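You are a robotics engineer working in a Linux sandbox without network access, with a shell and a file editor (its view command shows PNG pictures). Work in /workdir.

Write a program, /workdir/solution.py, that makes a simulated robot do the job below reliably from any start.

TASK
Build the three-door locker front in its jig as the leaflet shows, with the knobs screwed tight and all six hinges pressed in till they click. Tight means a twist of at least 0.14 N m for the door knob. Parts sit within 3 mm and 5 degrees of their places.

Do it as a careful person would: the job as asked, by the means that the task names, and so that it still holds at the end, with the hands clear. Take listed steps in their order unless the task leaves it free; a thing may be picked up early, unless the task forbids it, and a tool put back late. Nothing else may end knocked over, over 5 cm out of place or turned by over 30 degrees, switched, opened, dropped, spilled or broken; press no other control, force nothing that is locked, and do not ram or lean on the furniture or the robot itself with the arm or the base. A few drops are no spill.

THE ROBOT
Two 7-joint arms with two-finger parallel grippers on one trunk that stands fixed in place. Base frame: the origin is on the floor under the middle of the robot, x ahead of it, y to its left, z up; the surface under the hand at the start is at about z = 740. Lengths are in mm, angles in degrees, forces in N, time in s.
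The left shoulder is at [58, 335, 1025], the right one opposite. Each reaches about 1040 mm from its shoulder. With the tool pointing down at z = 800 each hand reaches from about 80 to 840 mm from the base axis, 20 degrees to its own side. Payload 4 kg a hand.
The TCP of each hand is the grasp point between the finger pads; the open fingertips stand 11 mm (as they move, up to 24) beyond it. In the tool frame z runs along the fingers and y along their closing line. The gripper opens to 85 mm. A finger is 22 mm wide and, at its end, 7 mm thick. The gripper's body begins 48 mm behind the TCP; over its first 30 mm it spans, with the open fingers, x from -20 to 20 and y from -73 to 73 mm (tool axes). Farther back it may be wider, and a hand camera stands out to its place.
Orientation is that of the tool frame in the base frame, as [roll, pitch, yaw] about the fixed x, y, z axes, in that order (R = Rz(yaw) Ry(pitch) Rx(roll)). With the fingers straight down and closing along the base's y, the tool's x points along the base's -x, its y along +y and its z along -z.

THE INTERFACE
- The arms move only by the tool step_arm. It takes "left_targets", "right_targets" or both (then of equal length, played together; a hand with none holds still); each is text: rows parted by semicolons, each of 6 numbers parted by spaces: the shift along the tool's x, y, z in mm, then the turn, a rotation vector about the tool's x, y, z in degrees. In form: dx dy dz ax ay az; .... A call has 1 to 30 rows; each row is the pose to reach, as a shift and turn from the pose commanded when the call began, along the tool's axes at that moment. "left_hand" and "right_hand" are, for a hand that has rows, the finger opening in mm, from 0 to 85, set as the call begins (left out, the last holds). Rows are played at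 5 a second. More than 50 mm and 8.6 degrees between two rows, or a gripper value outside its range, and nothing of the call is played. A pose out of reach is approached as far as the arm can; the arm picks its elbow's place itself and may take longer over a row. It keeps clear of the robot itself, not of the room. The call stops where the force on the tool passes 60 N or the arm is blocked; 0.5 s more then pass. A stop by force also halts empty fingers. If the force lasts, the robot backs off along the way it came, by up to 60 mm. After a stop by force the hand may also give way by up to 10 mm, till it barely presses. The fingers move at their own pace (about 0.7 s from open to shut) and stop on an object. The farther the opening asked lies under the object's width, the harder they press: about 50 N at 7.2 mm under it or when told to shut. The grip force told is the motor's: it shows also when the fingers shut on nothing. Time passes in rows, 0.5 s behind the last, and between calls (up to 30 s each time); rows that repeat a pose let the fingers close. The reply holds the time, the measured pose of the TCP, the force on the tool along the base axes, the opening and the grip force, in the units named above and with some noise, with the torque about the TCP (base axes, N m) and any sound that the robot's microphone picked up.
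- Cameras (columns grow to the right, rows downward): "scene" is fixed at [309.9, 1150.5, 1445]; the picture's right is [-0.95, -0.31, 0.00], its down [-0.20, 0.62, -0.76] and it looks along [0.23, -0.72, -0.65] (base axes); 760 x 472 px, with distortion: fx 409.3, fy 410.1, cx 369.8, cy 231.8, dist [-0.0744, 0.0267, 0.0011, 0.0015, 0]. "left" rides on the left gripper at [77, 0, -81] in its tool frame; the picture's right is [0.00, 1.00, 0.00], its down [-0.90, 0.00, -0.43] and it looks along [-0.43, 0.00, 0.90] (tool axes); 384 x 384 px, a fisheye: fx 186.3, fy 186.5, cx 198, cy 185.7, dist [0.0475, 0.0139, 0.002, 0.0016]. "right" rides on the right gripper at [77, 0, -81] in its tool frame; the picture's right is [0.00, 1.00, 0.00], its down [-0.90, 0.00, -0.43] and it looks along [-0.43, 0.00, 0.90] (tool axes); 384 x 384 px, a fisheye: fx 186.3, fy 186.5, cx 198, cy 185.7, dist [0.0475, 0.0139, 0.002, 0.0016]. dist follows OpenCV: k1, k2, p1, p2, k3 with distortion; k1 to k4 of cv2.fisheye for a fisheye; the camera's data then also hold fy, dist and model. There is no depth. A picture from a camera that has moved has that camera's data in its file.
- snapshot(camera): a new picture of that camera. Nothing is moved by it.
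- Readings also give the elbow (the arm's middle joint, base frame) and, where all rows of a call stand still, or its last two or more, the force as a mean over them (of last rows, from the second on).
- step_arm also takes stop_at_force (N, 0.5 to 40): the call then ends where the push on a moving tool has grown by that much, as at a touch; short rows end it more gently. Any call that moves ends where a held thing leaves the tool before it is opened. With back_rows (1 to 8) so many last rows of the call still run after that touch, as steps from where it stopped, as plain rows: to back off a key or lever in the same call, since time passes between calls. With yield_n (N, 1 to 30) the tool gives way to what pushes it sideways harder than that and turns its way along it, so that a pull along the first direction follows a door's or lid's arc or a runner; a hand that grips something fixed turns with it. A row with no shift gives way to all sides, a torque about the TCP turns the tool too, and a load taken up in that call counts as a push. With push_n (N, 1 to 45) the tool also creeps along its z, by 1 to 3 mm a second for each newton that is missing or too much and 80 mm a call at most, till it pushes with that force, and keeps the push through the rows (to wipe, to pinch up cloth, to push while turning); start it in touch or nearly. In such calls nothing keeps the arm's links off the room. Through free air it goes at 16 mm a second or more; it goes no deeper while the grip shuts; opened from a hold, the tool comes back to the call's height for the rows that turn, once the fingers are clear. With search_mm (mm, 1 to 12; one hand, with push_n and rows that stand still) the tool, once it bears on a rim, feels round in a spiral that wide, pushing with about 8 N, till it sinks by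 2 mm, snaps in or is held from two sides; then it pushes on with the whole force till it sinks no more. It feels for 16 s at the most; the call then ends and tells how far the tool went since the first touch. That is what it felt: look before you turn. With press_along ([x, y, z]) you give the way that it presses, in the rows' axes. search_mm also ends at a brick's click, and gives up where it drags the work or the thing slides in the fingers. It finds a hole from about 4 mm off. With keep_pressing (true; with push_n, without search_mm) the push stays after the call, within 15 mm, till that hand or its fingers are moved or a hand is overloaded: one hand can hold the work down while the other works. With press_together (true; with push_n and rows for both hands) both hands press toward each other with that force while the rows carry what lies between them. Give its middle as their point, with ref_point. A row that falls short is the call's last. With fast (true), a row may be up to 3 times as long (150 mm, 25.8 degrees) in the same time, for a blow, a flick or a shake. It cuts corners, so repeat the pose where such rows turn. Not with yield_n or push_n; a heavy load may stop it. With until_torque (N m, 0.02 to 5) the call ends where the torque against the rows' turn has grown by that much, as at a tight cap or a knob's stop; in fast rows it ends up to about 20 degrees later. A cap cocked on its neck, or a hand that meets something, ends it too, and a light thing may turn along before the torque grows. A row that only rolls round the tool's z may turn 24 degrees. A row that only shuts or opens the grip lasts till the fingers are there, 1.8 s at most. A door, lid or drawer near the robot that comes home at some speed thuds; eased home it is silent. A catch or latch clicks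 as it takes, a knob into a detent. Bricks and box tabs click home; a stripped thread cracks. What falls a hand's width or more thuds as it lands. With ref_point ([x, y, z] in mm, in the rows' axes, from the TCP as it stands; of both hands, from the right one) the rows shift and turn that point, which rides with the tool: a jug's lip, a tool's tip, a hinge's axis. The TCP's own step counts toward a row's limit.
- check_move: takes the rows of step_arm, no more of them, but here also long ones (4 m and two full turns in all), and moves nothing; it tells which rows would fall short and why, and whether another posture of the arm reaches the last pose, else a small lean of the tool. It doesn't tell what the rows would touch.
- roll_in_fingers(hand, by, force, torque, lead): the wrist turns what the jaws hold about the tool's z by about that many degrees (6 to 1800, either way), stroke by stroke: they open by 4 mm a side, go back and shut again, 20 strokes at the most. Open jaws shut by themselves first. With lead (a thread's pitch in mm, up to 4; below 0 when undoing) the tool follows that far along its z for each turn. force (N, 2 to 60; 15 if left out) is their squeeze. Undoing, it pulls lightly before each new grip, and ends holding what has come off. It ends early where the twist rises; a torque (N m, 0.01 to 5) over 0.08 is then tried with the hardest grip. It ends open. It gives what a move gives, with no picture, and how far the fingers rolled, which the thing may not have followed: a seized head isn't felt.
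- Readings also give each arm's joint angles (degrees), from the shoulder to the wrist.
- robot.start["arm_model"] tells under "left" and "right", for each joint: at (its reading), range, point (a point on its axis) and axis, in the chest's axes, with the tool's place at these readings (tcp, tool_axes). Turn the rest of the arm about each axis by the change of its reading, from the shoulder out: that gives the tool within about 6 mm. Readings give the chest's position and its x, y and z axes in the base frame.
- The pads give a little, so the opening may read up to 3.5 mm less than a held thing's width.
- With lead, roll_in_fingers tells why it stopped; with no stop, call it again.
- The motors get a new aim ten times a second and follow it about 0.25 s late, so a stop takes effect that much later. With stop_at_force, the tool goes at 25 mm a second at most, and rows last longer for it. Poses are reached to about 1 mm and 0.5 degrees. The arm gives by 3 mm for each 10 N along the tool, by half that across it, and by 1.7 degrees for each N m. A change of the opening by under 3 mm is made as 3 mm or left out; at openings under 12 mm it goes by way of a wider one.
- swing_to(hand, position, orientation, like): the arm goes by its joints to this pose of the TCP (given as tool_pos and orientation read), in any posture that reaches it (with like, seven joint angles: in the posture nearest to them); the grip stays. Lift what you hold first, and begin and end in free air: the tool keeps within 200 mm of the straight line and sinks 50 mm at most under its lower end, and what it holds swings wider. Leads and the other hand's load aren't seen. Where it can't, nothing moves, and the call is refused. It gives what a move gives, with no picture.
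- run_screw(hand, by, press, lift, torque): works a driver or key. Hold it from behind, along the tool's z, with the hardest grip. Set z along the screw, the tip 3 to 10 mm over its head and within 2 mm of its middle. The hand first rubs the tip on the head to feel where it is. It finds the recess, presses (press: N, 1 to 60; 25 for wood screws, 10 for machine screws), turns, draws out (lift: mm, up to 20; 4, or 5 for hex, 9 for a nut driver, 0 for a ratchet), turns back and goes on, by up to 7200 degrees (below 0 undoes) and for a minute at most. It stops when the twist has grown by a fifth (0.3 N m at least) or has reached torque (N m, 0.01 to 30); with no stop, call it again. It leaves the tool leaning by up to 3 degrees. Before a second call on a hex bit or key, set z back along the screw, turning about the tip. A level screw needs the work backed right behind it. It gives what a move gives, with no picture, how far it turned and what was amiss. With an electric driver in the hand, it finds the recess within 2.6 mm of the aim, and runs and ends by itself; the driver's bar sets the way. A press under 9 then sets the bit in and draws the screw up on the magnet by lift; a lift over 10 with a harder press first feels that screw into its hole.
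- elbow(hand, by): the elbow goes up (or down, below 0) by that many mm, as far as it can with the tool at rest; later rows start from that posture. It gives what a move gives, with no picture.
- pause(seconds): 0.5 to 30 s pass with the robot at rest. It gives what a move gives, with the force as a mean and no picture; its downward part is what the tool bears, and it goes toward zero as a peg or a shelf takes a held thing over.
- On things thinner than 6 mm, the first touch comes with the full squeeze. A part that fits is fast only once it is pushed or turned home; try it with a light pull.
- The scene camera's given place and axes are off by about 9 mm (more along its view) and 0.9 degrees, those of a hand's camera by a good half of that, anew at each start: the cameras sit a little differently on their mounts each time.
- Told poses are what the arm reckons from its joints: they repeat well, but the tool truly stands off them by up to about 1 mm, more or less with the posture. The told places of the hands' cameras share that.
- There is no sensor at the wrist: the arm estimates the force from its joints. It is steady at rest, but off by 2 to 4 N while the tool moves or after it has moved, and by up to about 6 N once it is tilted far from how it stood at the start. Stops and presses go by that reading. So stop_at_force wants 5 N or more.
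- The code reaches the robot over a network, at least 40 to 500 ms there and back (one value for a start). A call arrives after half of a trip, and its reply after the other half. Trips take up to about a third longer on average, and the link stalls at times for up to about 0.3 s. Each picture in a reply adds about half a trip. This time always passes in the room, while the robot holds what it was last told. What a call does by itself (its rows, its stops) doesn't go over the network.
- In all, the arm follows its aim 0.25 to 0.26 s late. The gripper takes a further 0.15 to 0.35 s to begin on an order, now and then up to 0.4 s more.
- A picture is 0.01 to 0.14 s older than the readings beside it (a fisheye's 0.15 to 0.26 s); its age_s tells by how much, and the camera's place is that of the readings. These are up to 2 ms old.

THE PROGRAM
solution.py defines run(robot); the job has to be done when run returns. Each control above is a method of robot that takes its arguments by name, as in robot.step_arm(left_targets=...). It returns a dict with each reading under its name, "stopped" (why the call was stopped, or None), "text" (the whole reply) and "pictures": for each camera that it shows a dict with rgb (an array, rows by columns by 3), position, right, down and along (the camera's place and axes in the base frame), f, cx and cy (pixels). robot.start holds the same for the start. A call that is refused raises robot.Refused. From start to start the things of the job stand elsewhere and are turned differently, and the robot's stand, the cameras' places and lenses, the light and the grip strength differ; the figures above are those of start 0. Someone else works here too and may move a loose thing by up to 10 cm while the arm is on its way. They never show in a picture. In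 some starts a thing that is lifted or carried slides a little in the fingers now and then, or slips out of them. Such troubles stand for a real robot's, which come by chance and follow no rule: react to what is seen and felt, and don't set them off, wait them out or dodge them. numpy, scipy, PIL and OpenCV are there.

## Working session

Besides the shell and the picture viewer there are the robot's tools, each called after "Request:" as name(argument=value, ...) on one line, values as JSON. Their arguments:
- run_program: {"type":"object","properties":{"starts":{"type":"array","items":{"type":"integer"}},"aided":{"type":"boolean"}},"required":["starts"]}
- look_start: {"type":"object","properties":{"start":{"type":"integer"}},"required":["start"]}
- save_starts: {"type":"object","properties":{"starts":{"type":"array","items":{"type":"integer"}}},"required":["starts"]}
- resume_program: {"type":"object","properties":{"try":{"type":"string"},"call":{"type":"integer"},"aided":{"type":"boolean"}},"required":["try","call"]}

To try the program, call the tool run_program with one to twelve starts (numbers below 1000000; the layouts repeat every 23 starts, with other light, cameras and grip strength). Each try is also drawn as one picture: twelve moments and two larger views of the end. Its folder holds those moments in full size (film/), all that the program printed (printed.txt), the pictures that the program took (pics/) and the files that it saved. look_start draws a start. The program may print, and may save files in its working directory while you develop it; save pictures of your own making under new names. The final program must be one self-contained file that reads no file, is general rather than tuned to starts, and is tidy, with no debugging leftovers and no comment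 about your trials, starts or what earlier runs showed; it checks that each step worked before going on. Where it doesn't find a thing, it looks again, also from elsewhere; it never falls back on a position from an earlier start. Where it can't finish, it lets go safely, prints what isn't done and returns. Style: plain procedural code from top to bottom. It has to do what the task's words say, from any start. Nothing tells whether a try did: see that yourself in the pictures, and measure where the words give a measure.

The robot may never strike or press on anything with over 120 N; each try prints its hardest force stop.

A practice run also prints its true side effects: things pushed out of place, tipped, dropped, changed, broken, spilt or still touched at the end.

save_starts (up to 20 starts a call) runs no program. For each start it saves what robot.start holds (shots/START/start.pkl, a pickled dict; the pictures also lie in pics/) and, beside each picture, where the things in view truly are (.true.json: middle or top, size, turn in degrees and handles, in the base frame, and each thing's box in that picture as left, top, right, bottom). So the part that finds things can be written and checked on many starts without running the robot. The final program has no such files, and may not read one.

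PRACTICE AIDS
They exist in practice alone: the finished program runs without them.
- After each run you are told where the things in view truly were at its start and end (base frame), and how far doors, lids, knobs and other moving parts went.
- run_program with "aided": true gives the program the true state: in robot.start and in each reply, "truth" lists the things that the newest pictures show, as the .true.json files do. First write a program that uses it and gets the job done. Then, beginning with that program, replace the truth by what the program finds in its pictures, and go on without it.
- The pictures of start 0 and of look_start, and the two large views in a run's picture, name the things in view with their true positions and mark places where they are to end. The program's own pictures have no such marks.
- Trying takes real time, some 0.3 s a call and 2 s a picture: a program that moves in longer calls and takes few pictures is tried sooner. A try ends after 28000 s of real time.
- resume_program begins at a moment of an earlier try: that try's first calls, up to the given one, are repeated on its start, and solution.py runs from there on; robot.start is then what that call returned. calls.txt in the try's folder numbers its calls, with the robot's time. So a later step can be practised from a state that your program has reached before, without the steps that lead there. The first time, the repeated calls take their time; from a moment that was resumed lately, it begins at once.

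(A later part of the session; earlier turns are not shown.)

View /tmp/ends036.png

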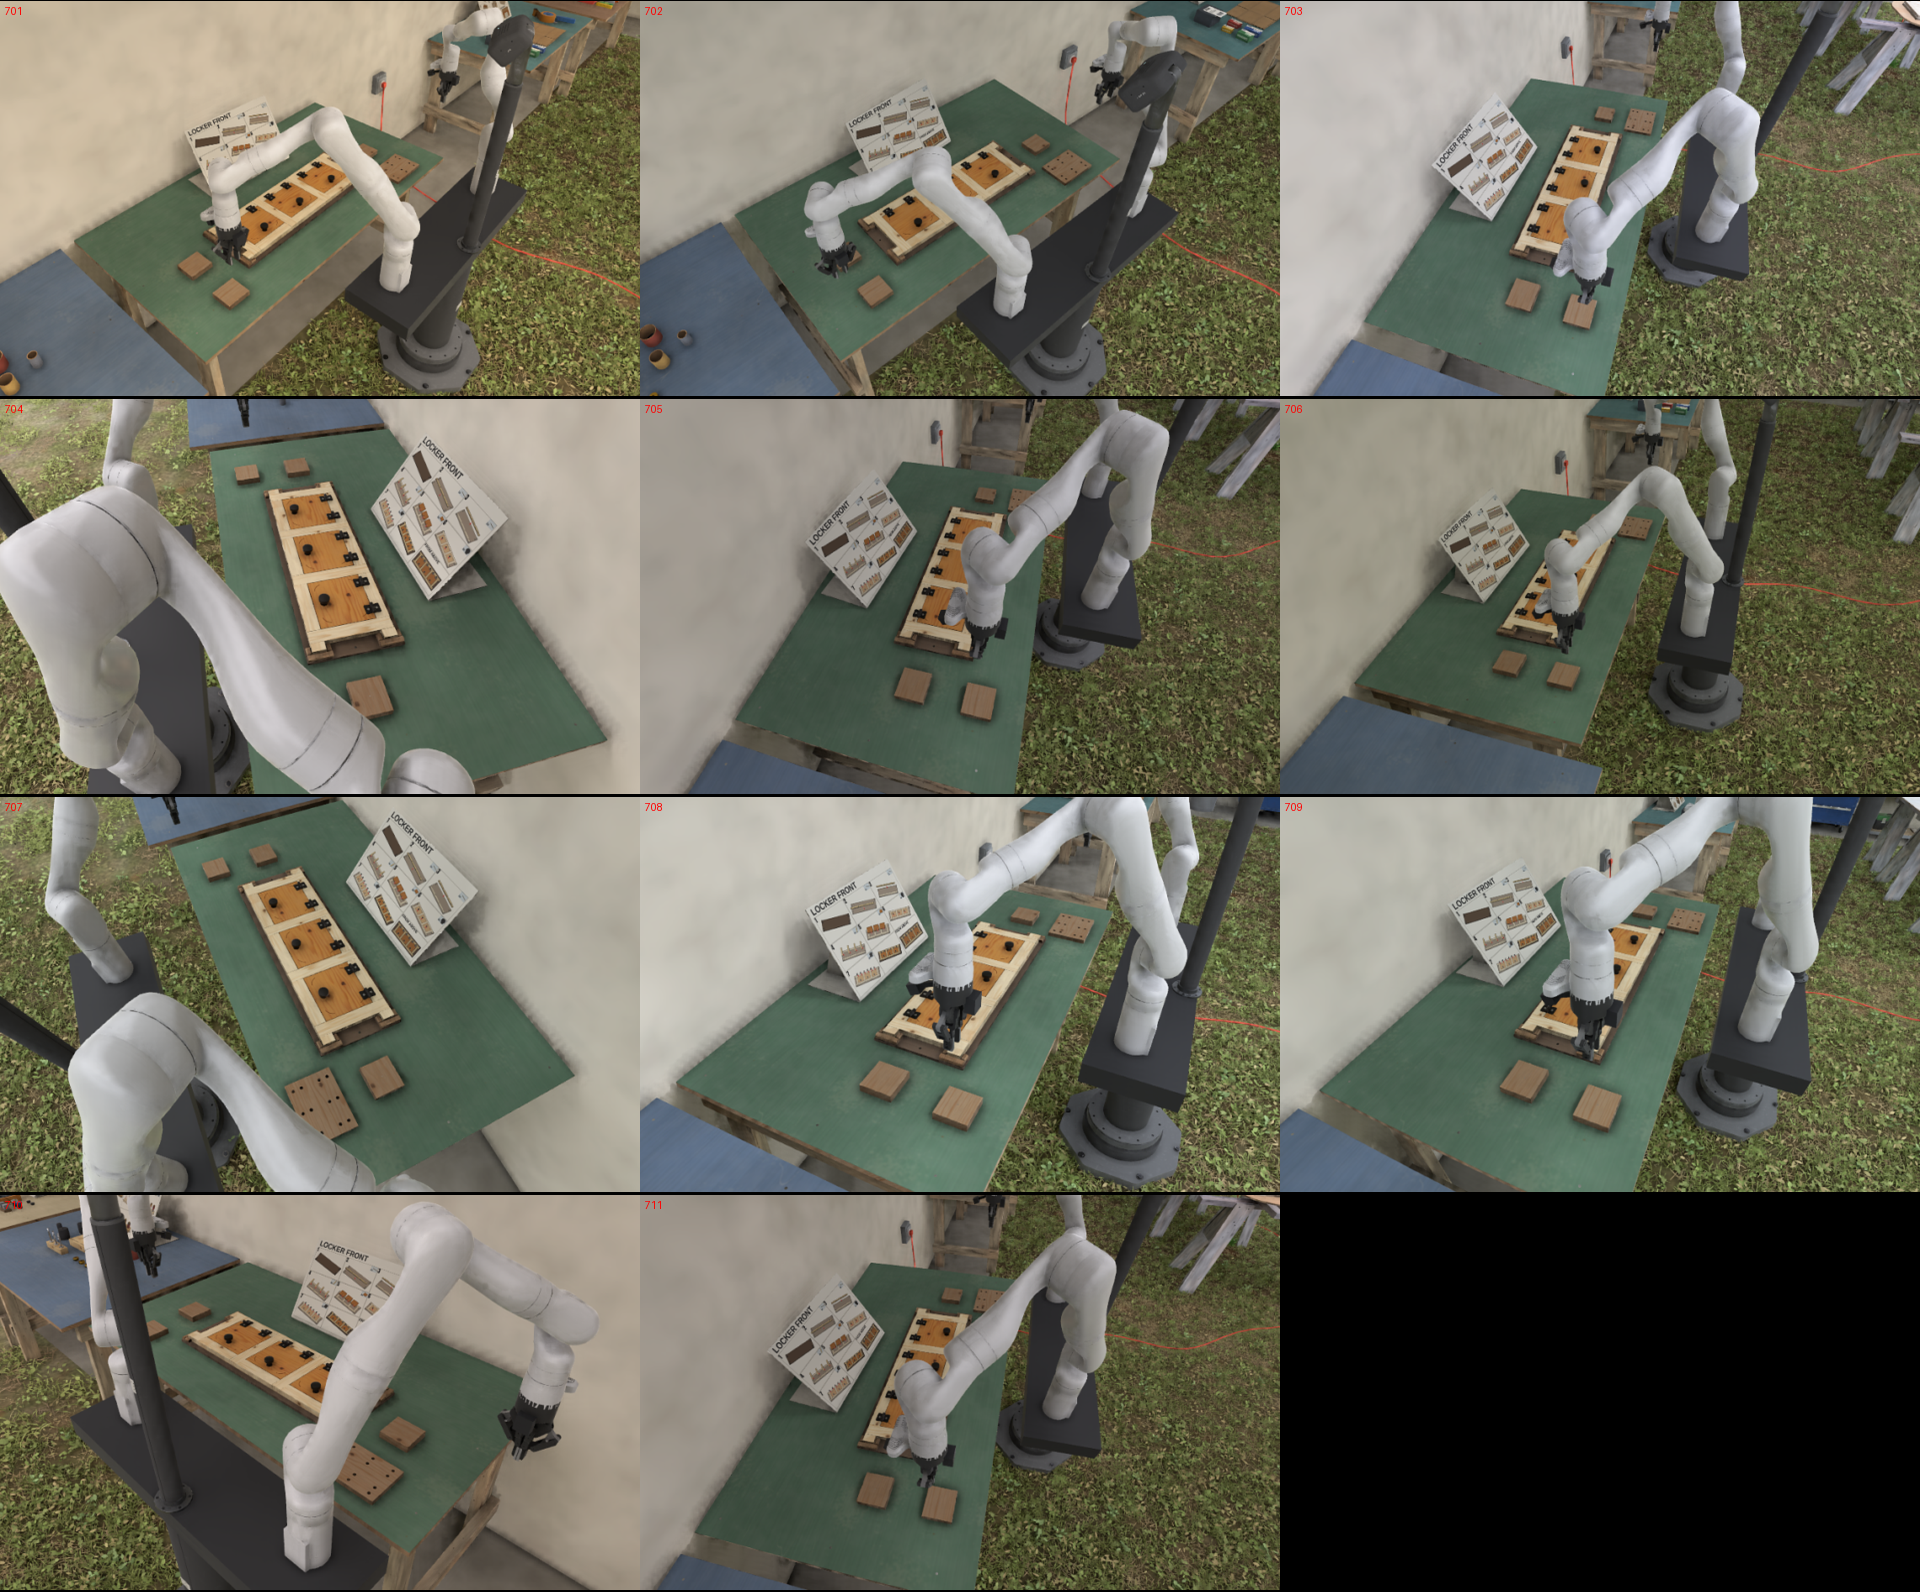

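```bash
cd /workdir && sed -n 1440,1781p solution.py
```

```text
    if not doors:
        raise Trouble("no door is to be seen")
    door = min((pose for pose, _ in doors), key=lambda pose: np.linalg.norm(pose[:3, 3] - SHOULDER[hand]))
    views = []
    for (x, y, z), (yaw, pitch, roll) in CALIBRATION:
        pose = tool_pose((0, 0, 0), SIDE[hand] * yaw, pitch, roll)
        pose[:3, 3] = door[:3, 3] + (x, SIDE[hand] * y, z) - carried(pose, CAMERA_MOUNT[:3, 3])
        if reaches(hand, pose):
            move(hand, pose, hold=2)
            views.append(picture(hand))
    rise(hand, 100)
    for yaw in (0, 90) if len(views) > 3 else ():
        pose = door @ level(0, 0, 0, yaw)
        for spans in (28, 16, 8), (16, 8, 4), (8, 3, 1.5):
            pose, share = fit(views, BARE_DOOR, pose, (20, 20, 6, 3, 3, 5), spans, mount=True)
        if share > 0.8:
            return views
        state["mount"][hand] = np.zeros(6)
    raise Trouble(f"the {hand} camera could not be calibrated")


def find_jig(views):
    points = grid_points((250, 950, -350, 870), BOARD, 3)
    found = find_rectangles(top_view(views, ["brown"], points), points, JIG["size"], np.arange(-6, 6.1, 0.5), 1, 0.3)
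    if not found:
        raise Trouble("the jig is not to be seen")
    state["jig"] = found[0][0]


def look_around():
    state.update(parts=[], fixtures=[], mount={hand: np.zeros(6) for hand in HANDS},
                 cast={hand: np.zeros(2) for hand in HANDS})
    views = []
    for hand in ("right", "left"):
        overview = survey(hand)
        balance_white(overview[:2])
        views += overview + calibrate(hand, overview)
    find_jig(views)
    take_stock(views)
    for kind in SHAPES:
        while missing(kind) and find_among(views, kind, state["jig"]):
            pass


def get_to_know_the_bench():
    for last_chance in (False, False, True):
        try:
            return look_around()
        except Trouble as trouble:
            if last_chance:
                raise
            print(f"Setback: {trouble}.")
            state["setbacks"] += 1


def look_down_on(point, height, asides=((0, 0),)):
    """Pictures of this place by the hand that is nearer to it, from over it or from aside."""
    hand = min(HANDS, key=lambda name: np.linalg.norm(point - SHOULDER[name]))
    x, y, _ = point - SHOULDER[hand]
    yaw = 180 + np.degrees(np.arctan2(y, x))
    return [look(hand, point + turn((0, 0, yaw)) @ (*aside, 0) * height, height, yaw) for aside in asides]


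def examine(kind, rough):
    """The pose of a part and how well it fits, from close pictures of three sides."""
    views = look_down_on(rough[:3, 3], 135 if kind in PIECES else 200, ((-0.25, 0.7), (0.15, 0), (-0.25, -0.7)))
    if kind in PIECES:
        pose, share = match_any_rest(without_small_parts(views), kind, rough)
        if kind == "hinge" and share > 0.7 and 8 < tilt_of(pose) < 50:
            edged, agreement = fit(views, SHAPES[kind], pose, (2, 2, 2, 4, 4, 4), (3, 2, 1.5))
            pose = edged if agreement > 0.8 else pose
    else:
        near = [pose for pose, _ in candidates(views, kind) if gap(pose, rough) < 60]
        homes = [home for home in empty_homes(kind) if gap(home, rough) < 50]
        pose, share = best_of(recognise(views, kind, guess) for guess in near[:1] + [rough] + homes)
    return pose, share


def find_among(views, kind, near):
    """Examines what may be a missing part in the views, the nearest first. Returns whether one was found."""
    before = missing(kind)
    for rough, _ in sorted(candidates(views, kind), key=lambda found: gap(found[0], near) - 500 * found[1]):
        if missing(kind) == before:
            pose, share = examine(kind, rough)
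            if share > 0.64:
                add_part(kind, pose)
    return missing(kind) < before


def search_for(kind, near):
    """Looks for a missing part: near a given place, from high up, and then closely all over the bench."""
    if find_among(look_down_on(np.r_[near[:2, 3], TABLE], 270), kind, near):
        return
    if not find_among(survey("right") + survey("left"), kind, near):
        places = [(x, y * np.sign(x), 0) for x in (-170, 20, 200) for y in (-520, -260, 0, 260, 520)]
        find_among([view for place in carried(state["jig"], places) for view in look_down_on(place, 250)], kind, near)


def find_lost_parts():
    for lost in [part for part in state["parts"] if part["lost"]]:
        state["parts"] = [part for part in state["parts"] if part is not lost]
        search_for(lost["kind"], lost["pose"])


# ------------------------------------------------------------------------------------- the job

# In the leaflet's order: the homes on the jig, and the height over them at which a part enters.
HOMES = {
    "plain rail": ([(-RAIL_X, 0, 18)], 11),
    "drilled rail": ([(RAIL_X, 0, 18)], 11),
    "stile": ([(0, y, 18, 90) for y in NOTCHES], 18),
    "door": ([(0, y, 18) for y in BAYS], 18),
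    "knob": ([(STUD_X, y, 38) for y in BAYS], 11),
    "hinge": ([(74.5, bay + y, 22.5) for bay in BAYS for y in HINGE_Y], 7.5),
}
KNOB_TORQUE = 0.28
PATIENCE = 20                           # moves and setbacks that one part may take


def empty_homes(kind):
    placed = [part["pose"] for part in state["parts"] if part["kind"] == kind and part["placed"]]
    homes = [state["jig"] @ level(*place) for place in HOMES[kind][0]]
    return [home for home in homes if all(gap(home, pose) > 15 for pose in placed)]


def landmarks(hand, yaw, height, shape, home, places):
    """Where the marks that should lie at these places around a home truly are."""
    marks = [level(*(home[:2, 3] + state["jig"][:2, :2] @ place), FRAME_TOP, yaw_of(state["jig"])) for place in places]
    view, found = look(hand, np.mean(marks, 0)[:3, 3], height, yaw), []
    for mark in marks:
        seen, share = fit([view], shape, mark, (3, 3, 0, 0, 0, 0), (4, 2.5, 1.5, 1.5))
        if share < 0.45:
            seen, share = fit([look(hand, mark[:3, 3], height, yaw)], shape, mark, (3, 3, 0, 0, 0, 0), (6, 4, 2.5, 1.5))
        if share < 0.45:
            raise Trouble("the place for a part is not to be seen")
        found.append(seen[:2, 3])
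    return np.array(found)


def true_seat(kind, hand, grip, target):
    """The target, corrected by a close look at what the part has to fit into."""
    yaw, centre, jig = tool_angles(hand, target @ grip["pose"])[0], target[:3, 3], state["jig"]
    if kind == "stile":
        near, far = landmarks(hand, yaw, 170, NOTCH, target, ((-RAIL_X, 0), (RAIL_X, 0)))
    elif kind == "hinge":
        near, far = landmarks(hand, yaw, 129, HOLE, target, ((-11.5, 0), (11.5, 0)))
    elif kind == "door":
        holes = [(RAIL_X + RAIL_HOLE_X, y) for y in HINGE_Y]
        far = landmarks(hand, yaw, 140, HOLE, target, holes).mean(0)
        near = far - 2 * holes[0][0] * jig[:2, 0]
    elif kind == "knob":
        door = level(*centre, yaw_of(jig)) @ level(-STUD_X, 0, -20)
        door, share = fit([look(hand, centre, 140, yaw)], SHAPES["door"], door, (3, 3, 0, 0, 0, 1))
        if share < 0.3:
            raise Trouble("the door for a knob is not to be seen")
        return frame(carried(door, (STUD_X, 0, 20)), target[:3, :3])
    else:
        views = [look(hand, carried(jig, (0, y, 0)), 175, yaw) for y in (290, -290)]
        seen, share = fit(views, JIG, jig, (4, 4, 0, 0, 0, 0.5), (8, 4, 2, 1.5))
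        if share < 0.35:
            raise Trouble("the jig's edges are not to be seen")
        state["jig"] = seen
        return seen @ inv(jig) @ target
    askew = np.degrees(np.arctan2(*(far - near)[::-1])) - yaw_of(jig)
    return level(*(near + far) / 2, centre[2], yaw_of(target) + askew)


def lower_into(target):
    """Lowers the load into its seat, and feels around for the seat if it bears on a rim."""
    hand, kind = state["load"]["hand"], state["load"]["part"]["kind"]
    rim, enough = HOMES[kind][1], 7.5 if kind == "knob" else 2.2
    for twist in (0, 0.5, -0.5):
        travel(hand, tool_for(target, rim + 16))
        check_load()
        aim = target @ level(0, 0, 0, twist)
        move(hand, tool_for(aim, rim + 4), pace=15, hold=1, within=1)
        feel(hand, tool_for(aim, -2), 6, 2)
        if still_held() and held_pose()[2, 3] - target[2, 3] > enough:
            push(hand, 14, [tool(hand)] * 3, search_mm=5 if kind == "knob" else 3)
        if not still_held():
            raise Trouble(f"a {kind} slipped out of the fingers")
        if held_pose()[2, 3] - target[2, 3] < enough:
            return
        rise(hand, 15)
    raise Trouble(f"a {kind} does not go into its place")


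def square_up(target):
    """Turns a hinge that is in its holes about the peg in the rail, which draws the door into line."""
    hand, now = state["load"]["hand"], held_pose()
    peg = frame(now[:3, 3] + 11.5 * state["jig"][:3, 0])
    askew = wrap(yaw_of(target) - yaw_of(state["jig"]), 180)
    if abs(askew) > 1.2:
        move(hand, peg @ level(0, 0, 0, -1.2 * askew) @ inv(peg) @ tool(hand), pace=5, hold=1)


def screw_tight(hand, centre):
    """Turns the knob in the fingers, centred anew after each turn, until the twist has risen to the torque."""
    for _ in range(12):
        reply = order("roll_in_fingers", hand=hand, by=360, torque=KNOB_TORQUE, lead=1)
        if "rose to the torque" in reply["text"]:
            return
        if read(hand, "width") < 35:
            break
        play(hand, [tool_pose(centre, tool_angles(hand, tool(hand))[0])] * 3)
    raise Trouble("a knob does not get tight")


def press_home(part):
    """Presses on a hinge's knuckle until it has clicked and does not pop out again when let go."""
    presses = islice(workable(part, part["pose"], HINGE_PRESSES), 12)
    presses = sorted(presses, key=lambda choice: choice[1]["cost"] + 4 * (gap(tool(choice[0]), part["pose"]) > 250))
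    if not presses:
        raise Trouble("a hinge is out of reach")
    hand, press = presses[0]
    for attempt in range(6):
        pops = state["heard"].count("pop")
        height = touch_top(hand, part, press)
        if abs(height) > 5.5:
            raise Trouble("a hinge is not in its holes")
        push(hand, 45, [tool(hand)] * 10)
        if attempt and "snap" not in state["heard"]:
            play(hand, [shifted(tool(hand), dz=-3)] * 3)
        rise(hand, 40)
        if (part["placed"] or "snap" in state["heard"]) and state["heard"].count("pop") == pops:
            state["heard"] = ""
            return
    raise Trouble("a hinge does not click")


def check_seat(hand, part):
    """Looks whether the part lies flush in its place."""
    kind, target = part["kind"], part["pose"]
    view = look(hand, target[:3, 3], 125 if kind in PIECES else 170, tool_angles(hand, tool(hand))[0])
    pose, share = fit([view], SHAPES[kind], target, (3, 3, 5, 0, 0, 0) if kind == "knob" else (3, 3, 5, 3, 3, 1))
    if share < 0.45 or gap(pose, target) > 4.5 or pose[2, 3] - target[2, 3] > (4 if kind in PIECES else 2.6):
        raise Trouble(f"a {kind} does not lie flush in its place")


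def carry_out(how, part, hand, grip, target):
    """Makes one planned move, unless a close look calls for a new plan."""
    kind = part["kind"]
    in_place = how == "fit" and lies_in(part, target)
    if how == "fit" and not in_place:
        target = true_seat(kind, hand, grip, target)
    if not inspect(hand, part, grip):
        return
    if how == "drag":
        return drag(hand, part, grip, target)
    if how == "relay":
        grasp(hand, part, grip)
        lift()
        return lay_down(target)
    if in_place:
        target = flattened(part["pose"], target[2, 3])
    if kind == "knob" or not in_place:
        grasp(hand, part, grip)
        if not in_place:
            lift()
            lower_into(target)
        if kind == "knob":
            part["pose"] = held_pose()
            screw_tight(hand, (target @ grip["pose"])[:3, 3])
        if kind == "hinge":
            square_up(target)
        release()
    part["pose"] = target
    check_seat(hand, part)
    if kind == "hinge":
        press_home(part)
    part["placed"] = True


def set_back(trouble, parts):
    """Notes a setback, after which these parts have to be found anew."""
    print(f"Setback: {trouble}.")
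    for part in parts:
        part.update(placed=False, lost=True)
    state.update(setbacks=state["setbacks"] + 1, upset=True)


def install(kind):
    """Fills the empty homes of one kind.

    After a setback it lets go, finds the part anew and goes on; after a further one, with another grip.
    """
    patience = PATIENCE
    while empty_homes(kind):
        if patience <= 0:
            raise Trouble(f"{len(empty_homes(kind))} of the {SHAPES[kind]['count']} {kind}s could not be fitted")
        in_doubt, grips, patience = [], [], patience - 1
        try:
            if state["upset"]:
                let_go()
            find_lost_parts()
            if not loose(kind):
                search_for(kind, state["jig"])
            if not loose(kind):
                patience -= 6
                raise Trouble(f"no loose {kind} is to be seen")
            in_doubt = loose(kind)
            step = next_move(kind, empty_homes(kind))
            in_doubt, grips = [step["part"]], [step["part"]["pose"] @ step["grip"]["pose"]]
            carry_out(step["how"], step["part"], step["hand"], step["grip"], step["target"])
            if step["part"]["placed"]:
                patience = PATIENCE
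                state.update(setbacks=0, tried=[])
        except (Trouble, ValueError) as trouble:
            state["tried"] += grips if state["setbacks"] else []
            set_back(trouble, in_doubt)


def go_over_hinges():
    """Presses every hinge once more, as fitting one may loosen its neighbour."""
    for part in sorted(state["parts"], key=lambda part: part["pose"][1, 3]):
        if part["kind"] == "hinge":
            try:
                press_home(part)
            except Trouble as trouble:
                set_back(trouble, [part])
                install("hinge")


def run(robot):
    state.update(robot=robot, reading=robot.start, load=None, heard="", setbacks=0, tried=[], upset=False)
    to_do = list(HOMES)
    try:
        get_to_know_the_bench()
        while to_do:
            install(to_do[0])
            if to_do[0] == "hinge":
                go_over_hinges()
            to_do.pop(0)
        print("The locker front is built.")
    except Exception as trouble:
        print(f"Stopped: {trouble}. Not done: {', '.join(kind + 's' for kind in to_do)}.")
    try:
        let_go()
        for hand in HANDS:
            travel(hand, PARKING[hand])
    except Exception as trouble:
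        print(f"The hands are not parked: {trouble}.")
```

```bash
cd /workdir && ls runs/036_start705/pics | wc -l; ls runs/036_start705/pics | tail -12; ls runs/036_start706/pics | tail -8; tail -30 runs/036_start705/calls.txt
```

```text
224
532_left.json
532_left.png
539_left.json
539_left.png
547_left.json
547_left.png
549_left.json
549_left.png
557_left.json
557_left.png
563_left.json
563_left.png
519_right.json
519_right.png
521_right.json
521_right.png
528_right.json
528_right.png
537_right.json
537_right.png
519 1550.3 s step_arm
520 1555.6 s step_arm
521 1558.7 s step_arm
522 1561.4 s step_arm
523 1562.6 s step_arm
524 1563.8 s step_arm
525 1565.9 s step_arm
526 1569.0 s step_arm
527 1571.6 s step_arm
528 1572.8 s step_arm
529 1574.1 s step_arm
530 1576.1 s step_arm
531 1579.2 s step_arm
532 1581.8 s step_arm
533 1583.0 s step_arm
534 1584.2 s step_arm
535 1586.3 s step_arm
536 1589.4 s step_arm
537 1592.0 s step_arm
538 1593.2 s step_arm
539 1594.4 s step_arm
540 1596.5 s step_arm
541 1599.7 s step_arm
542 1602.3 s step_arm
543 1603.6 s step_arm
544 1604.8 s step_arm
545 1606.2 s step_arm
546 1607.8 s step_arm
547 1610.5 s step_arm
548 1611.3 s step_arm
```

Request:
run_program(starts=[713,714,715,716,717,718,719,720,721,722,723])

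```text
start 713: the program ran to its end; ended at 1557 s after 535 calls; force stops 0; side effects: none; picture: runs/037_start713/film.png
truly, at the start (base frame, mm): plain rail middle [321.0, 297.0, 749.0], turned -90.0 degrees; drilled rail middle [397.0, 233.0, 749.0], turned -90.0 degrees; stile middle [732.0, 708.0, 749.0], turned -174.0 degrees; stile middle [711.0, 467.0, 749.0], turned 10.0 degrees; stile middle [720.0, 167.0, 749.0], turned -18.0 degrees; stile middle [886.0, -21.0, 749.0], turned 89.0 degrees; locker door middle [380.0, 738.0, 777.0], turned -88.0 degrees; locker door middle [570.0, 738.0, 777.0], turned -93.0 degrees; locker door middle [540.0, -218.0, 777.0], turned -88.0 degrees; door knob middle [766.0, -161.0, 753.0], turned -52.0 degrees; door knob middle [762.0, -98.0, 753.0], turned -121.0 degrees; door knob middle [662.0, -323.0, 753.0], turned -86.0 degrees; knock-in hinge middle [325.0, -156.0, 755.0], turned -90.0 degrees; knock-in hinge middle [325.0, -218.0, 755.0], turned -90.0 degrees; knock-in hinge middle [325.0, -280.0, 755.0], turned -90.0 degrees; knock-in hinge middle [399.0, -156.0, 755.0], turned -90.0 degrees
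truly, at the end (base frame, mm): plain rail middle [457.0, 260.0, 758.0], turned -90.0 degrees; drilled rail middle [643.0, 260.0, 758.0], turned -90.0 degrees; stile middle [551.0, -34.0, 758.0], turned 90.0 degrees; stile middle [551.0, 555.0, 758.0], turned 90.0 degrees; stile middle [550.0, 359.0, 758.0], turned -90.0 degrees; stile middle [551.0, 162.0, 758.0], turned 90.0 degrees; locker door middle [550.0, 261.0, 763.0], turned -90.0 degrees; locker door middle [551.0, 456.0, 763.0], turned -90.0 degrees; locker door middle [550.0, 64.0, 763.0], turned -90.0 degrees; door knob middle [505.0, 456.0, 780.0], turned -51.0 degrees; door knob middle [504.0, 261.0, 780.0], turned -121.0 degrees; door knob middle [504.0, 64.0, 780.0], turned -85.0 degrees; knock-in hinge middle [625.0, 408.0, 768.0], turned -90.0 degrees; knock-in hinge middle [625.0, 504.0, 768.0], turned -91.0 degrees; knock-in hinge middle [625.0, 308.0, 768.0], turned -91.0 degrees; knock-in hinge middle [625.0, 212.0, 768.0], turned -90.0 degrees
The locker front is built.

start 714: the program ran to its end; ended at 1847 s after 669 calls; force stops 0; side effects: none; picture: runs/037_start714/film.png
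truly, at the start (base frame, mm): plain rail middle [264.0, 342.0, 749.0], turned -90.0 degrees; drilled rail middle [326.0, 288.0, 749.0], turned -89.0 degrees; stile middle [715.0, 807.0, 749.0], turned 129.0 degrees; stile middle [653.0, 456.0, 749.0], turned -3.0 degrees; stile middle [666.0, 129.0, 749.0], turned -6.0 degrees; stile middle [765.0, -146.0, 749.0], turned -5.0 degrees; locker door middle [330.0, 788.0, 777.0], turned -88.0 degrees; locker door middle [520.0, 788.0, 777.0], turned -93.0 degrees; locker door middle [490.0, -168.0, 777.0], turned -88.0 degrees; door knob middle [687.0, -128.0, 753.0], turned -57.0 degrees; door knob middle [607.0, -154.0, 753.0], turned -78.0 degrees; door knob middle [661.0, -234.0, 753.0], turned -122.0 degrees; knock-in hinge middle [275.0, -106.0, 755.0], turned -90.0 degrees; knock-in hinge middle [275.0, -168.0, 755.0], turned -90.0 degrees; knock-in hinge middle [275.0, -230.0, 755.0], turned -90.0 degrees; knock-in hinge middle [349.0, -106.0, 755.0], turned -90.0 degrees
truly, at the end (base frame, mm): plain rail middle [407.0, 310.0, 758.0], turned -90.0 degrees; drilled rail middle [593.0, 310.0, 758.0], turned -90.0 degrees; stile middle [500.0, 604.0, 758.0], turned 90.0 degrees; stile middle [500.0, 408.0, 758.0], turned -90.0 degrees; stile middle [500.0, 212.0, 758.0], turned -90.0 degrees; stile middle [499.0, 16.0, 758.0], turned -90.0 degrees; locker door middle [500.0, 310.0, 763.0], turned -90.0 degrees; locker door middle [500.0, 506.0, 763.0], turned -90.0 degrees; locker door middle [500.0, 114.0, 763.0], turned -90.0 degrees; door knob middle [454.0, 310.0, 780.0], turned -56.0 degrees; door knob middle [454.0, 114.0, 780.0], turned -78.0 degrees; door knob middle [454.0, 506.0, 780.0], turned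 -60.0 degrees; knock-in hinge middle [575.0, 358.0, 768.0], turned -89.0 degrees; knock-in hinge middle [575.0, 458.0, 768.0], turned -89.0 degrees; knock-in hinge middle [575.0, 554.0, 768.0], turned -91.0 degrees; knock-in hinge middle [575.0, 262.0, 768.0], turned -89.0 degrees
Setback: the right hand did not get where it was sent (stopped in row 5 (right hand): the held thing left the tool; the commanded pose is now the measured one).
Setback: the left hand did not get where it was sent (stopped in row 5 (left hand): the held thing left the tool; the commanded pose is now the measured one).
Setback: a door does not sit in the fingers as it should.
Setback: no door is within reach of a grip.
Setback: the left hand did not get where it was sent (stopped in row 17 (left hand): the held thing left the tool; the commanded pose is now the measured one).
The locker front is built.

start 715: the program ran to its end; ended at 1669 s after 565 calls; force stops 0; side effects: none; picture: runs/037_start715/film.png
truly, at the start (base frame, mm): plain rail middle [366.0, 325.0, 749.0], turned -90.0 degrees; drilled rail middle [436.0, 331.0, 749.0], turned -88.0 degrees; stile middle [890.0, 757.0, 749.0], turned -13.0 degrees; stile middle [764.0, 468.0, 749.0], turned 4.0 degrees; stile middle [753.0, 194.0, 749.0], turned 4.0 degrees; stile middle [815.0, -112.0, 749.0], turned -174.0 degrees; locker door middle [430.0, 788.0, 777.0], turned -88.0 degrees; locker door middle [620.0, 788.0, 777.0], turned -93.0 degrees; locker door middle [590.0, -168.0, 777.0], turned -88.0 degrees; door knob middle [746.0, -82.0, 753.0], turned -105.0 degrees; door knob middle [723.0, -167.0, 753.0], turned -94.0 degrees; door knob middle [717.0, -273.0, 753.0], turned -101.0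 degrees; knock-in hinge middle [375.0, -106.0, 755.0], turned -90.0 degrees; knock-in hinge middle [375.0, -168.0, 755.0], turned -90.0 degrees; knock-in hinge middle [375.0, -230.0, 755.0], turned -90.0 degrees; knock-in hinge middle [449.0, -106.0, 755.0], turned -90.0 degrees
truly, at the end (base frame, mm): plain rail middle [507.0, 310.0, 758.0], turned -90.0 degrees; drilled rail middle [693.0, 310.0, 758.0], turned -90.0 degrees; stile middle [600.0, 604.0, 758.0], turned -90.0 degrees; stile middle [599.0, 408.0, 758.0], turned 90.0 degrees; stile middle [600.0, 212.0, 758.0], turned 90.0 degrees; locker door middle [600.0, 310.0, 763.0], turned -90.0 degrees; locker door middle [600.0, 506.0, 763.0], turned -90.0 degrees; locker door middle [600.0, 114.0, 763.0], turned -90.0 degrees; door knob middle [554.0, 506.0, 780.0], turned -103.0 degrees; door knob middle [554.0, 310.0, 780.0], turned -92.0 degrees; door knob middle [554.0, 114.0, 780.0], turned -101.0 degrees; knock-in hinge middle [675.0, 458.0, 768.0], turned -89.0 degrees; knock-in hinge middle [675.0, 358.0, 768.0], turned -91.0 degrees; knock-in hinge middle [675.0, 554.0, 768.0], turned -89.0 degrees; knock-in hinge middle [675.0, 262.0, 768.0], turned -90.0 degrees; knock-in hinge middle [675.0, 162.0, 768.0], turned -91.0 degrees
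Setback: the jig's edges are not to be seen.
The locker front is built.

start 716: the program ran to its end; ended at 1569 s after 536 calls; force stops 0; side effects: none; picture: runs/037_start716/film.png
truly, at the start (base frame, mm): plain rail middle [300.0, 289.0, 749.0], turned -92.0 degrees; drilled rail middle [376.0, 223.0, 749.0], turned 92.0 degrees; stile middle [806.0, 653.0, 749.0], turned -35.0 degrees; stile middle [716.0, 390.0, 749.0], turned 3.0 degrees; stile middle [706.0, 149.0, 749.0], turned 3.0 degrees; stile middle [817.0, -200.0, 749.0], turned -10.0 degrees; locker door middle [380.0, 738.0, 777.0], turned -88.0 degrees; locker door middle [570.0, 738.0, 777.0], turned -93.0 degrees; locker door middle [540.0, -218.0, 777.0], turned -88.0 degrees; door knob middle [704.0, -50.0, 753.0], turned -106.0 degrees; door knob middle [681.0, -223.0, 753.0], turned -163.0 degrees; door knob middle [713.0, -152.0, 753.0], turned -94.0 degrees; knock-in hinge middle [325.0, -156.0, 755.0], turned -90.0 degrees; knock-in hinge middle [325.0, -218.0, 755.0], turned -90.0 degrees; knock-in hinge middle [325.0, -280.0, 755.0], turned -90.0 degrees; knock-in hinge middle [399.0, -156.0, 755.0], turned -90.0 degrees
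truly, at the end (base frame, mm): plain rail middle [457.0, 261.0, 758.0], turned -90.0 degrees; drilled rail middle [643.0, 260.0, 758.0], turned -90.0 degrees; stile middle [549.0, 555.0, 758.0], turned -90.0 degrees; stile middle [550.0, 359.0, 758.0], turned 90.0 degrees; stile middle [550.0, -34.0, 758.0], turned 90.0 degrees; stile middle [550.0, 162.0, 758.0], turned -90.0 degrees; locker door middle [550.0, 260.0, 763.0], turned -90.0 degrees; locker door middle [550.0, 456.0, 763.0], turned -90.0 degrees; locker door middle [550.0, 65.0, 763.0], turned -90.0 degrees; door knob middle [504.0, 456.0, 780.0], turned -106.0 degrees; door knob middle [504.0, 64.0, 780.0], turned -162.0 degrees; door knob middle [504.0, 260.0, 780.0], turned -93.0 degrees; knock-in hinge middle [625.0, 408.0, 768.0], turned -89.0 degrees; knock-in hinge middle [625.0, 504.0, 768.0], turned -90.0 degrees; knock-in hinge middle [625.0, 212.0, 768.0], turned -90.0 degrees; knock-in hinge middle [625.0, 308.0, 768.0], turned -91.0 degrees
Setback: the left hand did not get where it was sent (stopped in row 18 (left hand): the held thing left the tool; the commanded pose is now the measured one).
The locker front is built.

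start 717: the program ran to its end; ended at 1714 s after 548 calls; force stops 0; side effects: none; picture: runs/037_start717/film.png
truly, at the start (base frame, mm): plain rail middle [343.0, 185.0, 749.0], turned -91.0 degrees; drilled rail middle [427.0, 146.0, 749.0], turned -87.0 degrees; stile middle [904.0, 558.0, 749.0], turned -65.0 degrees; stile middle [764.0, 330.0, 749.0], turned 12.0 degrees; stile middle [762.0, -21.0, 749.0], turned 0.0 degrees; stile middle [916.0, -260.0, 749.0], turned -123.0 degrees; locker door middle [430.0, 638.0, 777.0], turned -88.0 degrees; locker door middle [620.0, 638.0, 777.0], turned -93.0 degrees; locker door middle [590.0, -318.0, 777.0], turned -88.0 degrees; door knob middle [758.0, -177.0, 753.0], turned -100.0 degrees; door knob middle [726.0, -261.0, 753.0], turned 96.0 degrees; door knob middle [768.0, -325.0, 753.0], turned 6.0 degrees; knock-in hinge middle [375.0, -256.0, 755.0], turned -90.0 degrees; knock-in hinge middle [375.0, -318.0, 755.0], turned -90.0 degrees; knock-in hinge middle [375.0, -380.0, 755.0], turned -90.0 degrees; knock-in hinge middle [449.0, -256.0, 755.0], turned -90.0 degrees
truly, at the end (base frame, mm): plain rail middle [507.0, 161.0, 758.0], turned -90.0 degrees; drilled rail middle [693.0, 161.0, 758.0], turned -90.0 degrees; stile middle [600.0, -134.0, 758.0], turned -90.0 degrees; stile middle [600.0, 455.0, 758.0], turned 90.0 degrees; stile middle [600.0, 258.0, 758.0], turned -90.0 degrees; stile middle [599.0, 62.0, 758.0], turned -90.0 degrees; locker door middle [600.0, 357.0, 763.0], turned -90.0 degrees; locker door middle [601.0, 160.0, 763.0], turned -90.0 degrees; locker door middle [601.0, -35.0, 763.0], turned -90.0 degrees; door knob middle [555.0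, 160.0, 780.0], turned -100.0 degrees; door knob middle [555.0, -35.0, 780.0], turned 98.0 degrees; door knob middle [554.0, 357.0, 780.0], turned 5.0 degrees; knock-in hinge middle [675.0, 405.0, 768.0], turned -92.0 degrees; knock-in hinge middle [675.0, 209.0, 768.0], turned -90.0 degrees; knock-in hinge middle [675.0, 13.0, 768.0], turned -91.0 degrees; knock-in hinge middle [675.0, 309.0, 768.0], turned -91.0 degrees
Setback: the right hand did not get where it was sent (stopped in row 12 (right hand): the held thing left the tool; the commanded pose is now the measured one).
Setback: the left hand did not get where it was sent (stopped in row 21 (left hand): the held thing left the tool; the commanded pose is now the measured one).
The locker front is built.

start 718: the program ran to its end; ended at 1594 s after 535 calls; force stops 0; side effects: none; picture: runs/037_start718/film.png
truly, at the start (base frame, mm): plain rail middle [256.0, 182.0, 749.0], turned -90.0 degrees; drilled rail middle [324.0, 229.0, 749.0], turned -91.0 degrees; stile middle [758.0, 574.0, 749.0], turned -140.0 degrees; stile middle [674.0, 334.0, 749.0], turned -2.0 degrees; stile middle [678.0, 82.0, 749.0], turned 2.0 degrees; stile middle [741.0, -144.0, 749.0], turned -86.0 degrees; locker door middle [330.0, 688.0, 777.0], turned -88.0 degrees; locker door middle [520.0, 688.0, 777.0], turned -93.0 degrees; locker door middle [490.0, -268.0, 777.0], turned -88.0 degrees; door knob middle [695.0, -222.0, 753.0], turned -75.0 degrees; door knob middle [611.0, -219.0, 753.0], turned -78.0 degrees; door knob middle [631.0, -358.0, 753.0], turned -109.0 degrees; knock-in hinge middle [275.0, -206.0, 755.0], turned -90.0 degrees; knock-in hinge middle [275.0, -268.0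, 755.0], turned -90.0 degrees; knock-in hinge middle [275.0, -330.0, 755.0], turned -90.0 degrees; knock-in hinge middle [349.0, -206.0, 755.0], turned -90.0 degrees
truly, at the end (base frame, mm): plain rail middle [407.0, 210.0, 758.0], turned -90.0 degrees; drilled rail middle [593.0, 210.0, 758.0], turned -90.0 degrees; stile middle [500.0, 505.0, 758.0], turned -90.0 degrees; stile middle [501.0, 308.0, 758.0], turned -90.0 degrees; stile middle [500.0, 112.0, 758.0], turned 90.0 degrees; stile middle [501.0, -84.0, 758.0], turned -90.0 degrees; locker door middle [500.0, 210.0, 763.0], turned -90.0 degrees; locker door middle [500.0, 406.0, 763.0], turned -90.0 degrees; locker door middle [501.0, 14.0, 763.0], turned -90.0 degrees; door knob middle [454.0, 406.0, 780.0], turned -75.0 degrees; door knob middle [454.0, 210.0, 780.0], turned -76.0 degrees; door knob middle [455.0, 14.0, 780.0], turned -109.0 degrees; knock-in hinge middle [575.0, 454.0, 768.0], turned -89.0 degrees; knock-in hinge middle [575.0, 358.0, 768.0], turned -90.0 degrees; knock-in hinge middle [575.0, 258.0, 768.0], turned -90.0 degrees; knock-in hinge middle [575.0, 162.0, 768.0], turned -90.0 degrees
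Setback: the left hand did not get where it was sent (stopped in row 1 (left hand): the held thing left the tool; the commanded pose is now the measured one).
The locker front is built.

start 719: the program ran to its end; ended at 1519 s after 518 calls; force stops 0; side effects: none; picture: runs/037_start719/film.png
truly, at the start (base frame, mm): plain rail middle [335.0, 393.0, 749.0], turned -90.0 degrees; drilled rail middle [403.0, 367.0, 749.0], turned -88.0 degrees; stile middle [751.0, 864.0, 749.0], turned -32.0 degrees; stile middle [765.0, 511.0, 749.0], turned -7.0 degrees; stile middle [764.0, 216.0, 749.0], turned 14.0 degrees; stile middle [927.0, -4.0, 749.0], turned -69.0 degrees; locker door middle [430.0, 838.0, 777.0], turned -88.0 degrees; locker door middle [620.0, 838.0, 777.0], turned -93.0 degrees; locker door middle [590.0, -118.0, 777.0], turned -88.0 degrees; door knob middle [774.0, -86.0, 753.0], turned -113.0 degrees; door knob middle [720.0, -40.0, 753.0], turned -86.0 degrees; door knob middle [598.0, -240.0, 753.0], turned -97.0 degrees; knock-in hinge middle [375.0, -56.0, 755.0], turned -90.0 degrees; knock-in hinge middle [375.0, -118.0, 755.0], turned -90.0 degrees; knock-in hinge middle [375.0, -180.0, 755.0], turned -90.0 degrees; knock-in hinge middle [449.0, -56.0, 755.0], turned -90.0 degrees
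truly, at the end (base frame, mm): plain rail middle [507.0, 360.0, 758.0], turned -90.0 degrees; drilled rail middle [693.0, 360.0, 758.0], turned -90.0 degrees; stile middle [599.0, 654.0, 758.0], turned -90.0 degrees; stile middle [600.0, 458.0, 758.0], turned -90.0 degrees; stile middle [600.0, 262.0, 758.0], turned 90.0 degrees; stile middle [600.0, 66.0, 758.0], turned -90.0 degrees; locker door middle [600.0, 556.0, 763.0], turned -90.0 degrees; locker door middle [600.0, 360.0, 763.0], turned -90.0 degrees; locker door middle [600.0, 164.0, 763.0], turned -90.0 degrees; door knob middle [554.0, 556.0, 780.0], turned -113.0 degrees; door knob middle [554.0, 360.0, 780.0], turned -87.0 degrees; knock-in hinge middle [675.0, 604.0, 768.0], turned -90.0 degrees; knock-in hinge middle [675.0, 508.0, 768.0], turned -89.0 degrees; knock-in hinge middle [675.0, 408.0, 768.0], turned -90.0 degrees; knock-in hinge middle [675.0, 312.0, 768.0], turned -90.0 degrees
The locker front is built.

start 720: the program ran to its end; ended at 1829 s after 633 calls; force stops 0; side effects: none; picture: runs/037_start720/film.png
truly, at the start (base frame, mm): plain rail middle [358.0, 260.0, 749.0], turned -90.0 degrees; drilled rail middle [438.0, 273.0, 749.0], turned 92.0 degrees; stile middle [816.0, 640.0, 749.0], turned 21.0 degrees; stile middle [753.0, 399.0, 749.0], turned -179.0 degrees; stile middle [747.0, 60.0, 749.0], turned 0.0 degrees; stile middle [838.0, -189.0, 749.0], turned 35.0 degrees; locker door middle [430.0, 738.0, 777.0], turned -88.0 degrees; locker door middle [620.0, 738.0, 777.0], turned -93.0 degrees; locker door middle [590.0, -218.0, 777.0], turned -88.0 degrees; door knob middle [707.0, -149.0, 753.0], turned -89.0 degrees; door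 knob middle [719.0, -213.0, 753.0], turned -92.0 degrees; door knob middle [710.0, -311.0, 753.0], turned -66.0 degrees; knock-in hinge middle [375.0, -156.0, 755.0], turned -90.0 degrees; knock-in hinge middle [375.0, -218.0, 755.0], turned -90.0 degrees; knock-in hinge middle [375.0, -280.0, 755.0], turned -90.0 degrees; knock-in hinge middle [449.0, -156.0, 755.0], turned -90.0 degrees
truly, at the end (base frame, mm): plain rail middle [507.0, 260.0, 758.0], turned -90.0 degrees; drilled rail middle [693.0, 260.0, 758.0], turned -90.0 degrees; stile middle [601.0, 554.0, 758.0], turned 90.0 degrees; stile middle [600.0, 358.0, 758.0], turned 90.0 degrees; stile middle [600.0, 162.0, 758.0], turned -90.0 degrees; stile middle [600.0, -34.0, 758.0], turned 90.0 degrees; locker door middle [601.0, 260.0, 763.0], turned -90.0 degrees; locker door middle [601.0, 456.0, 763.0], turned -90.0 degrees; locker door middle [601.0, 64.0, 763.0], turned -90.0 degrees; door knob middle [555.0, 456.0, 780.0], turned -89.0 degrees; door knob middle [555.0, 259.0, 780.0], turned -91.0 degrees; door knob middle [555.0, 64.0, 780.0], turned -66.0 degrees; knock-in hinge middle [675.0, 308.0, 768.0], turned -90.0 degrees; knock-in hinge middle [675.0, 504.0, 768.0], turned -90.0 degrees; knock-in hinge middle [675.0, 212.0, 768.0], turned -89.0 degrees; knock-in hinge middle [675.0, 408.0, 768.0], turned -89.0 degrees
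Setback: a stile does not lie flush in its place.
Setback: a stile is not where it was.
Setback: a hinge does not sit in the fingers as it should.
The locker front is built.

start 721: the program ran to its end; ended at 1694 s after 542 calls; force stops 0; side effects: none; picture: runs/037_start721/film.png
truly, at the start (base frame, mm): plain rail middle [302.0, 331.0, 749.0], turned 87.0 degrees; drilled rail middle [398.0, 309.0, 749.0], turned -90.0 degrees; stile middle [792.0, 738.0, 749.0], turned 19.0 degrees; stile middle [705.0, 454.0, 749.0], turned 6.0 degrees; stile middle [726.0, 210.0, 749.0], turned -3.0 degrees; stile middle [773.0, -134.0, 749.0], turned 29.0 degrees; locker door middle [380.0, 788.0, 777.0], turned -88.0 degrees; locker door middle [570.0, 788.0, 777.0], turned -93.0 degrees; locker door middle [540.0, -168.0, 777.0], turned -88.0 degrees; door knob middle [660.0, -85.0, 753.0], turned 72.0 degrees; door knob middle [656.0, -157.0, 753.0], turned -144.0 degrees; door knob middle [669.0, -274.0, 753.0], turned -113.0 degrees; knock-in hinge middle [325.0, -106.0, 755.0], turned -90.0 degrees; knock-in hinge middle [325.0, -168.0, 755.0], turned -90.0 degrees; knock-in hinge middle [325.0, -230.0, 755.0], turned -90.0 degrees; knock-in hinge middle [399.0, -106.0, 755.0], turned -90.0 degrees
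truly, at the end (base frame, mm): plain rail middle [457.0, 310.0, 758.0], turned 90.0 degrees; drilled rail middle [643.0, 310.0, 758.0], turned -90.0 degrees; stile middle [550.0, 605.0, 758.0], turned -90.0 degrees; stile middle [550.0, 408.0, 758.0], turned 90.0 degrees; stile middle [549.0, 212.0, 758.0], turned 90.0 degrees; stile middle [550.0, 16.0, 758.0], turned 90.0 degrees; locker door middle [550.0, 310.0, 763.0], turned -90.0 degrees; locker door middle [550.0, 507.0, 763.0], turned -90.0 degrees; locker door middle [550.0, 115.0, 763.0], turned -90.0 degrees; door knob middle [504.0, 115.0, 780.0], turned 72.0 degrees; door knob middle [504.0, 507.0, 780.0], turned -144.0 degrees; door knob middle [504.0, 310.0, 780.0], turned -111.0 degrees; knock-in hinge middle [625.0, 458.0, 768.0], turned -91.0 degrees; knock-in hinge middle [625.0, 358.0, 768.0], turned -90.0 degrees; knock-in hinge middle [625.0, 554.0, 768.0], turned -90.0 degrees; knock-in hinge middle [625.0, 262.0, 768.0], turned -90.0 degrees
The locker front is built.

start 722: the program ran to its end; ended at 1650 s after 505 calls; force stops 0; side effects: none; picture: runs/037_start722/film.png
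truly, at the start (base frame, mm): plain rail middle [242.0, 257.0, 749.0], turned -89.0 degrees; drilled rail middle [332.0, 234.0, 749.0], turned -91.0 degrees; stile middle [756.0, 618.0, 749.0], turned -52.0 degrees; stile middle [668.0, 408.0, 749.0], turned -164.0 degrees; stile middle [665.0, 89.0, 749.0], turned 13.0 degrees; stile middle [791.0, -143.0, 749.0], turned 65.0 degrees; locker door middle [330.0, 738.0, 777.0], turned -88.0 degrees; locker door middle [520.0, 738.0, 777.0], turned -93.0 degrees; locker door middle [490.0, -218.0, 777.0], turned -88.0 degrees; door knob middle [628.0, -152.0, 753.0], turned -74.0 degrees; door knob middle [669.0, -246.0, 753.0], turned -115.0 degrees; door knob middle [601.0, -314.0, 753.0], turned -95.0 degrees; knock-in hinge middle [275.0, -156.0, 755.0], turned -90.0 degrees; knock-in hinge middle [275.0, -218.0, 755.0], turned -90.0 degrees; knock-in hinge middle [275.0, -280.0, 755.0], turned -90.0 degrees; knock-in hinge middle [349.0, -156.0, 755.0], turned -90.0 degrees
truly, at the end (base frame, mm): plain rail middle [406.0, 261.0, 758.0], turned -90.0 degrees; drilled rail middle [593.0, 260.0, 758.0], turned -90.0 degrees; stile middle [500.0, 555.0, 758.0], turned -90.0 degrees; stile middle [500.0, 358.0, 758.0], turned -90.0 degrees; stile middle [499.0, 162.0, 758.0], turned 90.0 degrees; stile middle [500.0, -34.0, 758.0], turned 90.0 degrees; locker door middle [500.0, 260.0, 763.0], turned -90.0 degrees; locker door middle [500.0, 457.0, 763.0], turned -90.0 degrees; locker door middle [500.0, 64.0, 763.0], turned -90.0 degrees; door knob middle [454.0, 457.0, 780.0], turned -75.0 degrees; door knob middle [454.0, 260.0, 780.0], turned -114.0 degrees; door knob middle [454.0, 64.0, 780.0], turned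 -93.0 degrees; knock-in hinge middle [575.0, 408.0, 768.0], turned -89.0 degrees; knock-in hinge middle [575.0, 504.0, 768.0], turned -89.0 degrees; knock-in hinge middle [575.0, 308.0, 768.0], turned -90.0 degrees; knock-in hinge middle [575.0, 212.0, 768.0], turned -90.0 degrees
The locker front is built.

start 723: the program ran to its end; ended at 1774 s after 590 calls; force stops 0; side effects: none; picture: runs/037_start723/film.png
truly, at the start (base frame, mm): plain rail middle [364.0, 312.0, 749.0], turned -89.0 degrees; drilled rail middle [448.0, 310.0, 749.0], turned -90.0 degrees; stile middle [882.0, 662.0, 749.0], turned -90.0 degrees; stile middle [750.0, 430.0, 749.0], turned 3.0 degrees; stile middle [791.0, 146.0, 749.0], turned 2.0 degrees; stile middle [881.0, -115.0, 749.0], turned -171.0 degrees; locker door middle [430.0, 788.0, 777.0], turned -88.0 degrees; locker door middle [620.0, 788.0, 777.0], turned -93.0 degrees; locker door middle [590.0, -168.0, 777.0], turned -88.0 degrees; door knob middle [597.0, -56.0, 753.0], turned -88.0 degrees; door knob middle [738.0, -61.0, 753.0], turned -71.0 degrees; door knob middle [727.0, -158.0, 753.0], turned -102.0 degrees; knock-in hinge middle [375.0, -106.0, 755.0], turned -90.0 degrees; knock-in hinge middle [375.0, -168.0, 755.0], turned -90.0 degrees; knock-in hinge middle [375.0, -230.0, 755.0], turned -90.0 degrees; knock-in hinge middle [449.0, -106.0, 755.0], turned -90.0 degrees
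truly, at the end (base frame, mm): plain rail middle [507.0, 310.0, 758.0], turned -90.0 degrees; drilled rail middle [693.0, 310.0, 758.0], turned -90.0 degrees; stile middle [600.0, 16.0, 758.0], turned -90.0 degrees; stile middle [600.0, 604.0, 758.0], turned 90.0 degrees; stile middle [600.0, 212.0, 758.0], turned 90.0 degrees; stile middle [599.0, 408.0, 758.0], turned -90.0 degrees; locker door middle [600.0, 310.0, 763.0], turned -90.0 degrees; locker door middle [600.0, 506.0, 763.0], turned -90.0 degrees; locker door middle [600.0, 114.0, 763.0], turned -90.0 degrees; door knob middle [554.0, 310.0, 780.0], turned -73.0 degrees; door knob middle [554.0, 505.0, 780.0], turned -70.0 degrees; knock-in hinge middle [675.0, 458.0, 768.0], turned -89.0 degrees; knock-in hinge middle [675.0, 358.0, 768.0], turned -90.0 degrees; knock-in hinge middle [675.0, 554.0, 768.0], turned -91.0 degrees; knock-in hinge middle [675.0, 262.0, 768.0], turned -89.0 degrees
Setback: a stile did not come up with the fingers.
Setback: a hinge did not come up with the fingers.
The locker front is built.
```

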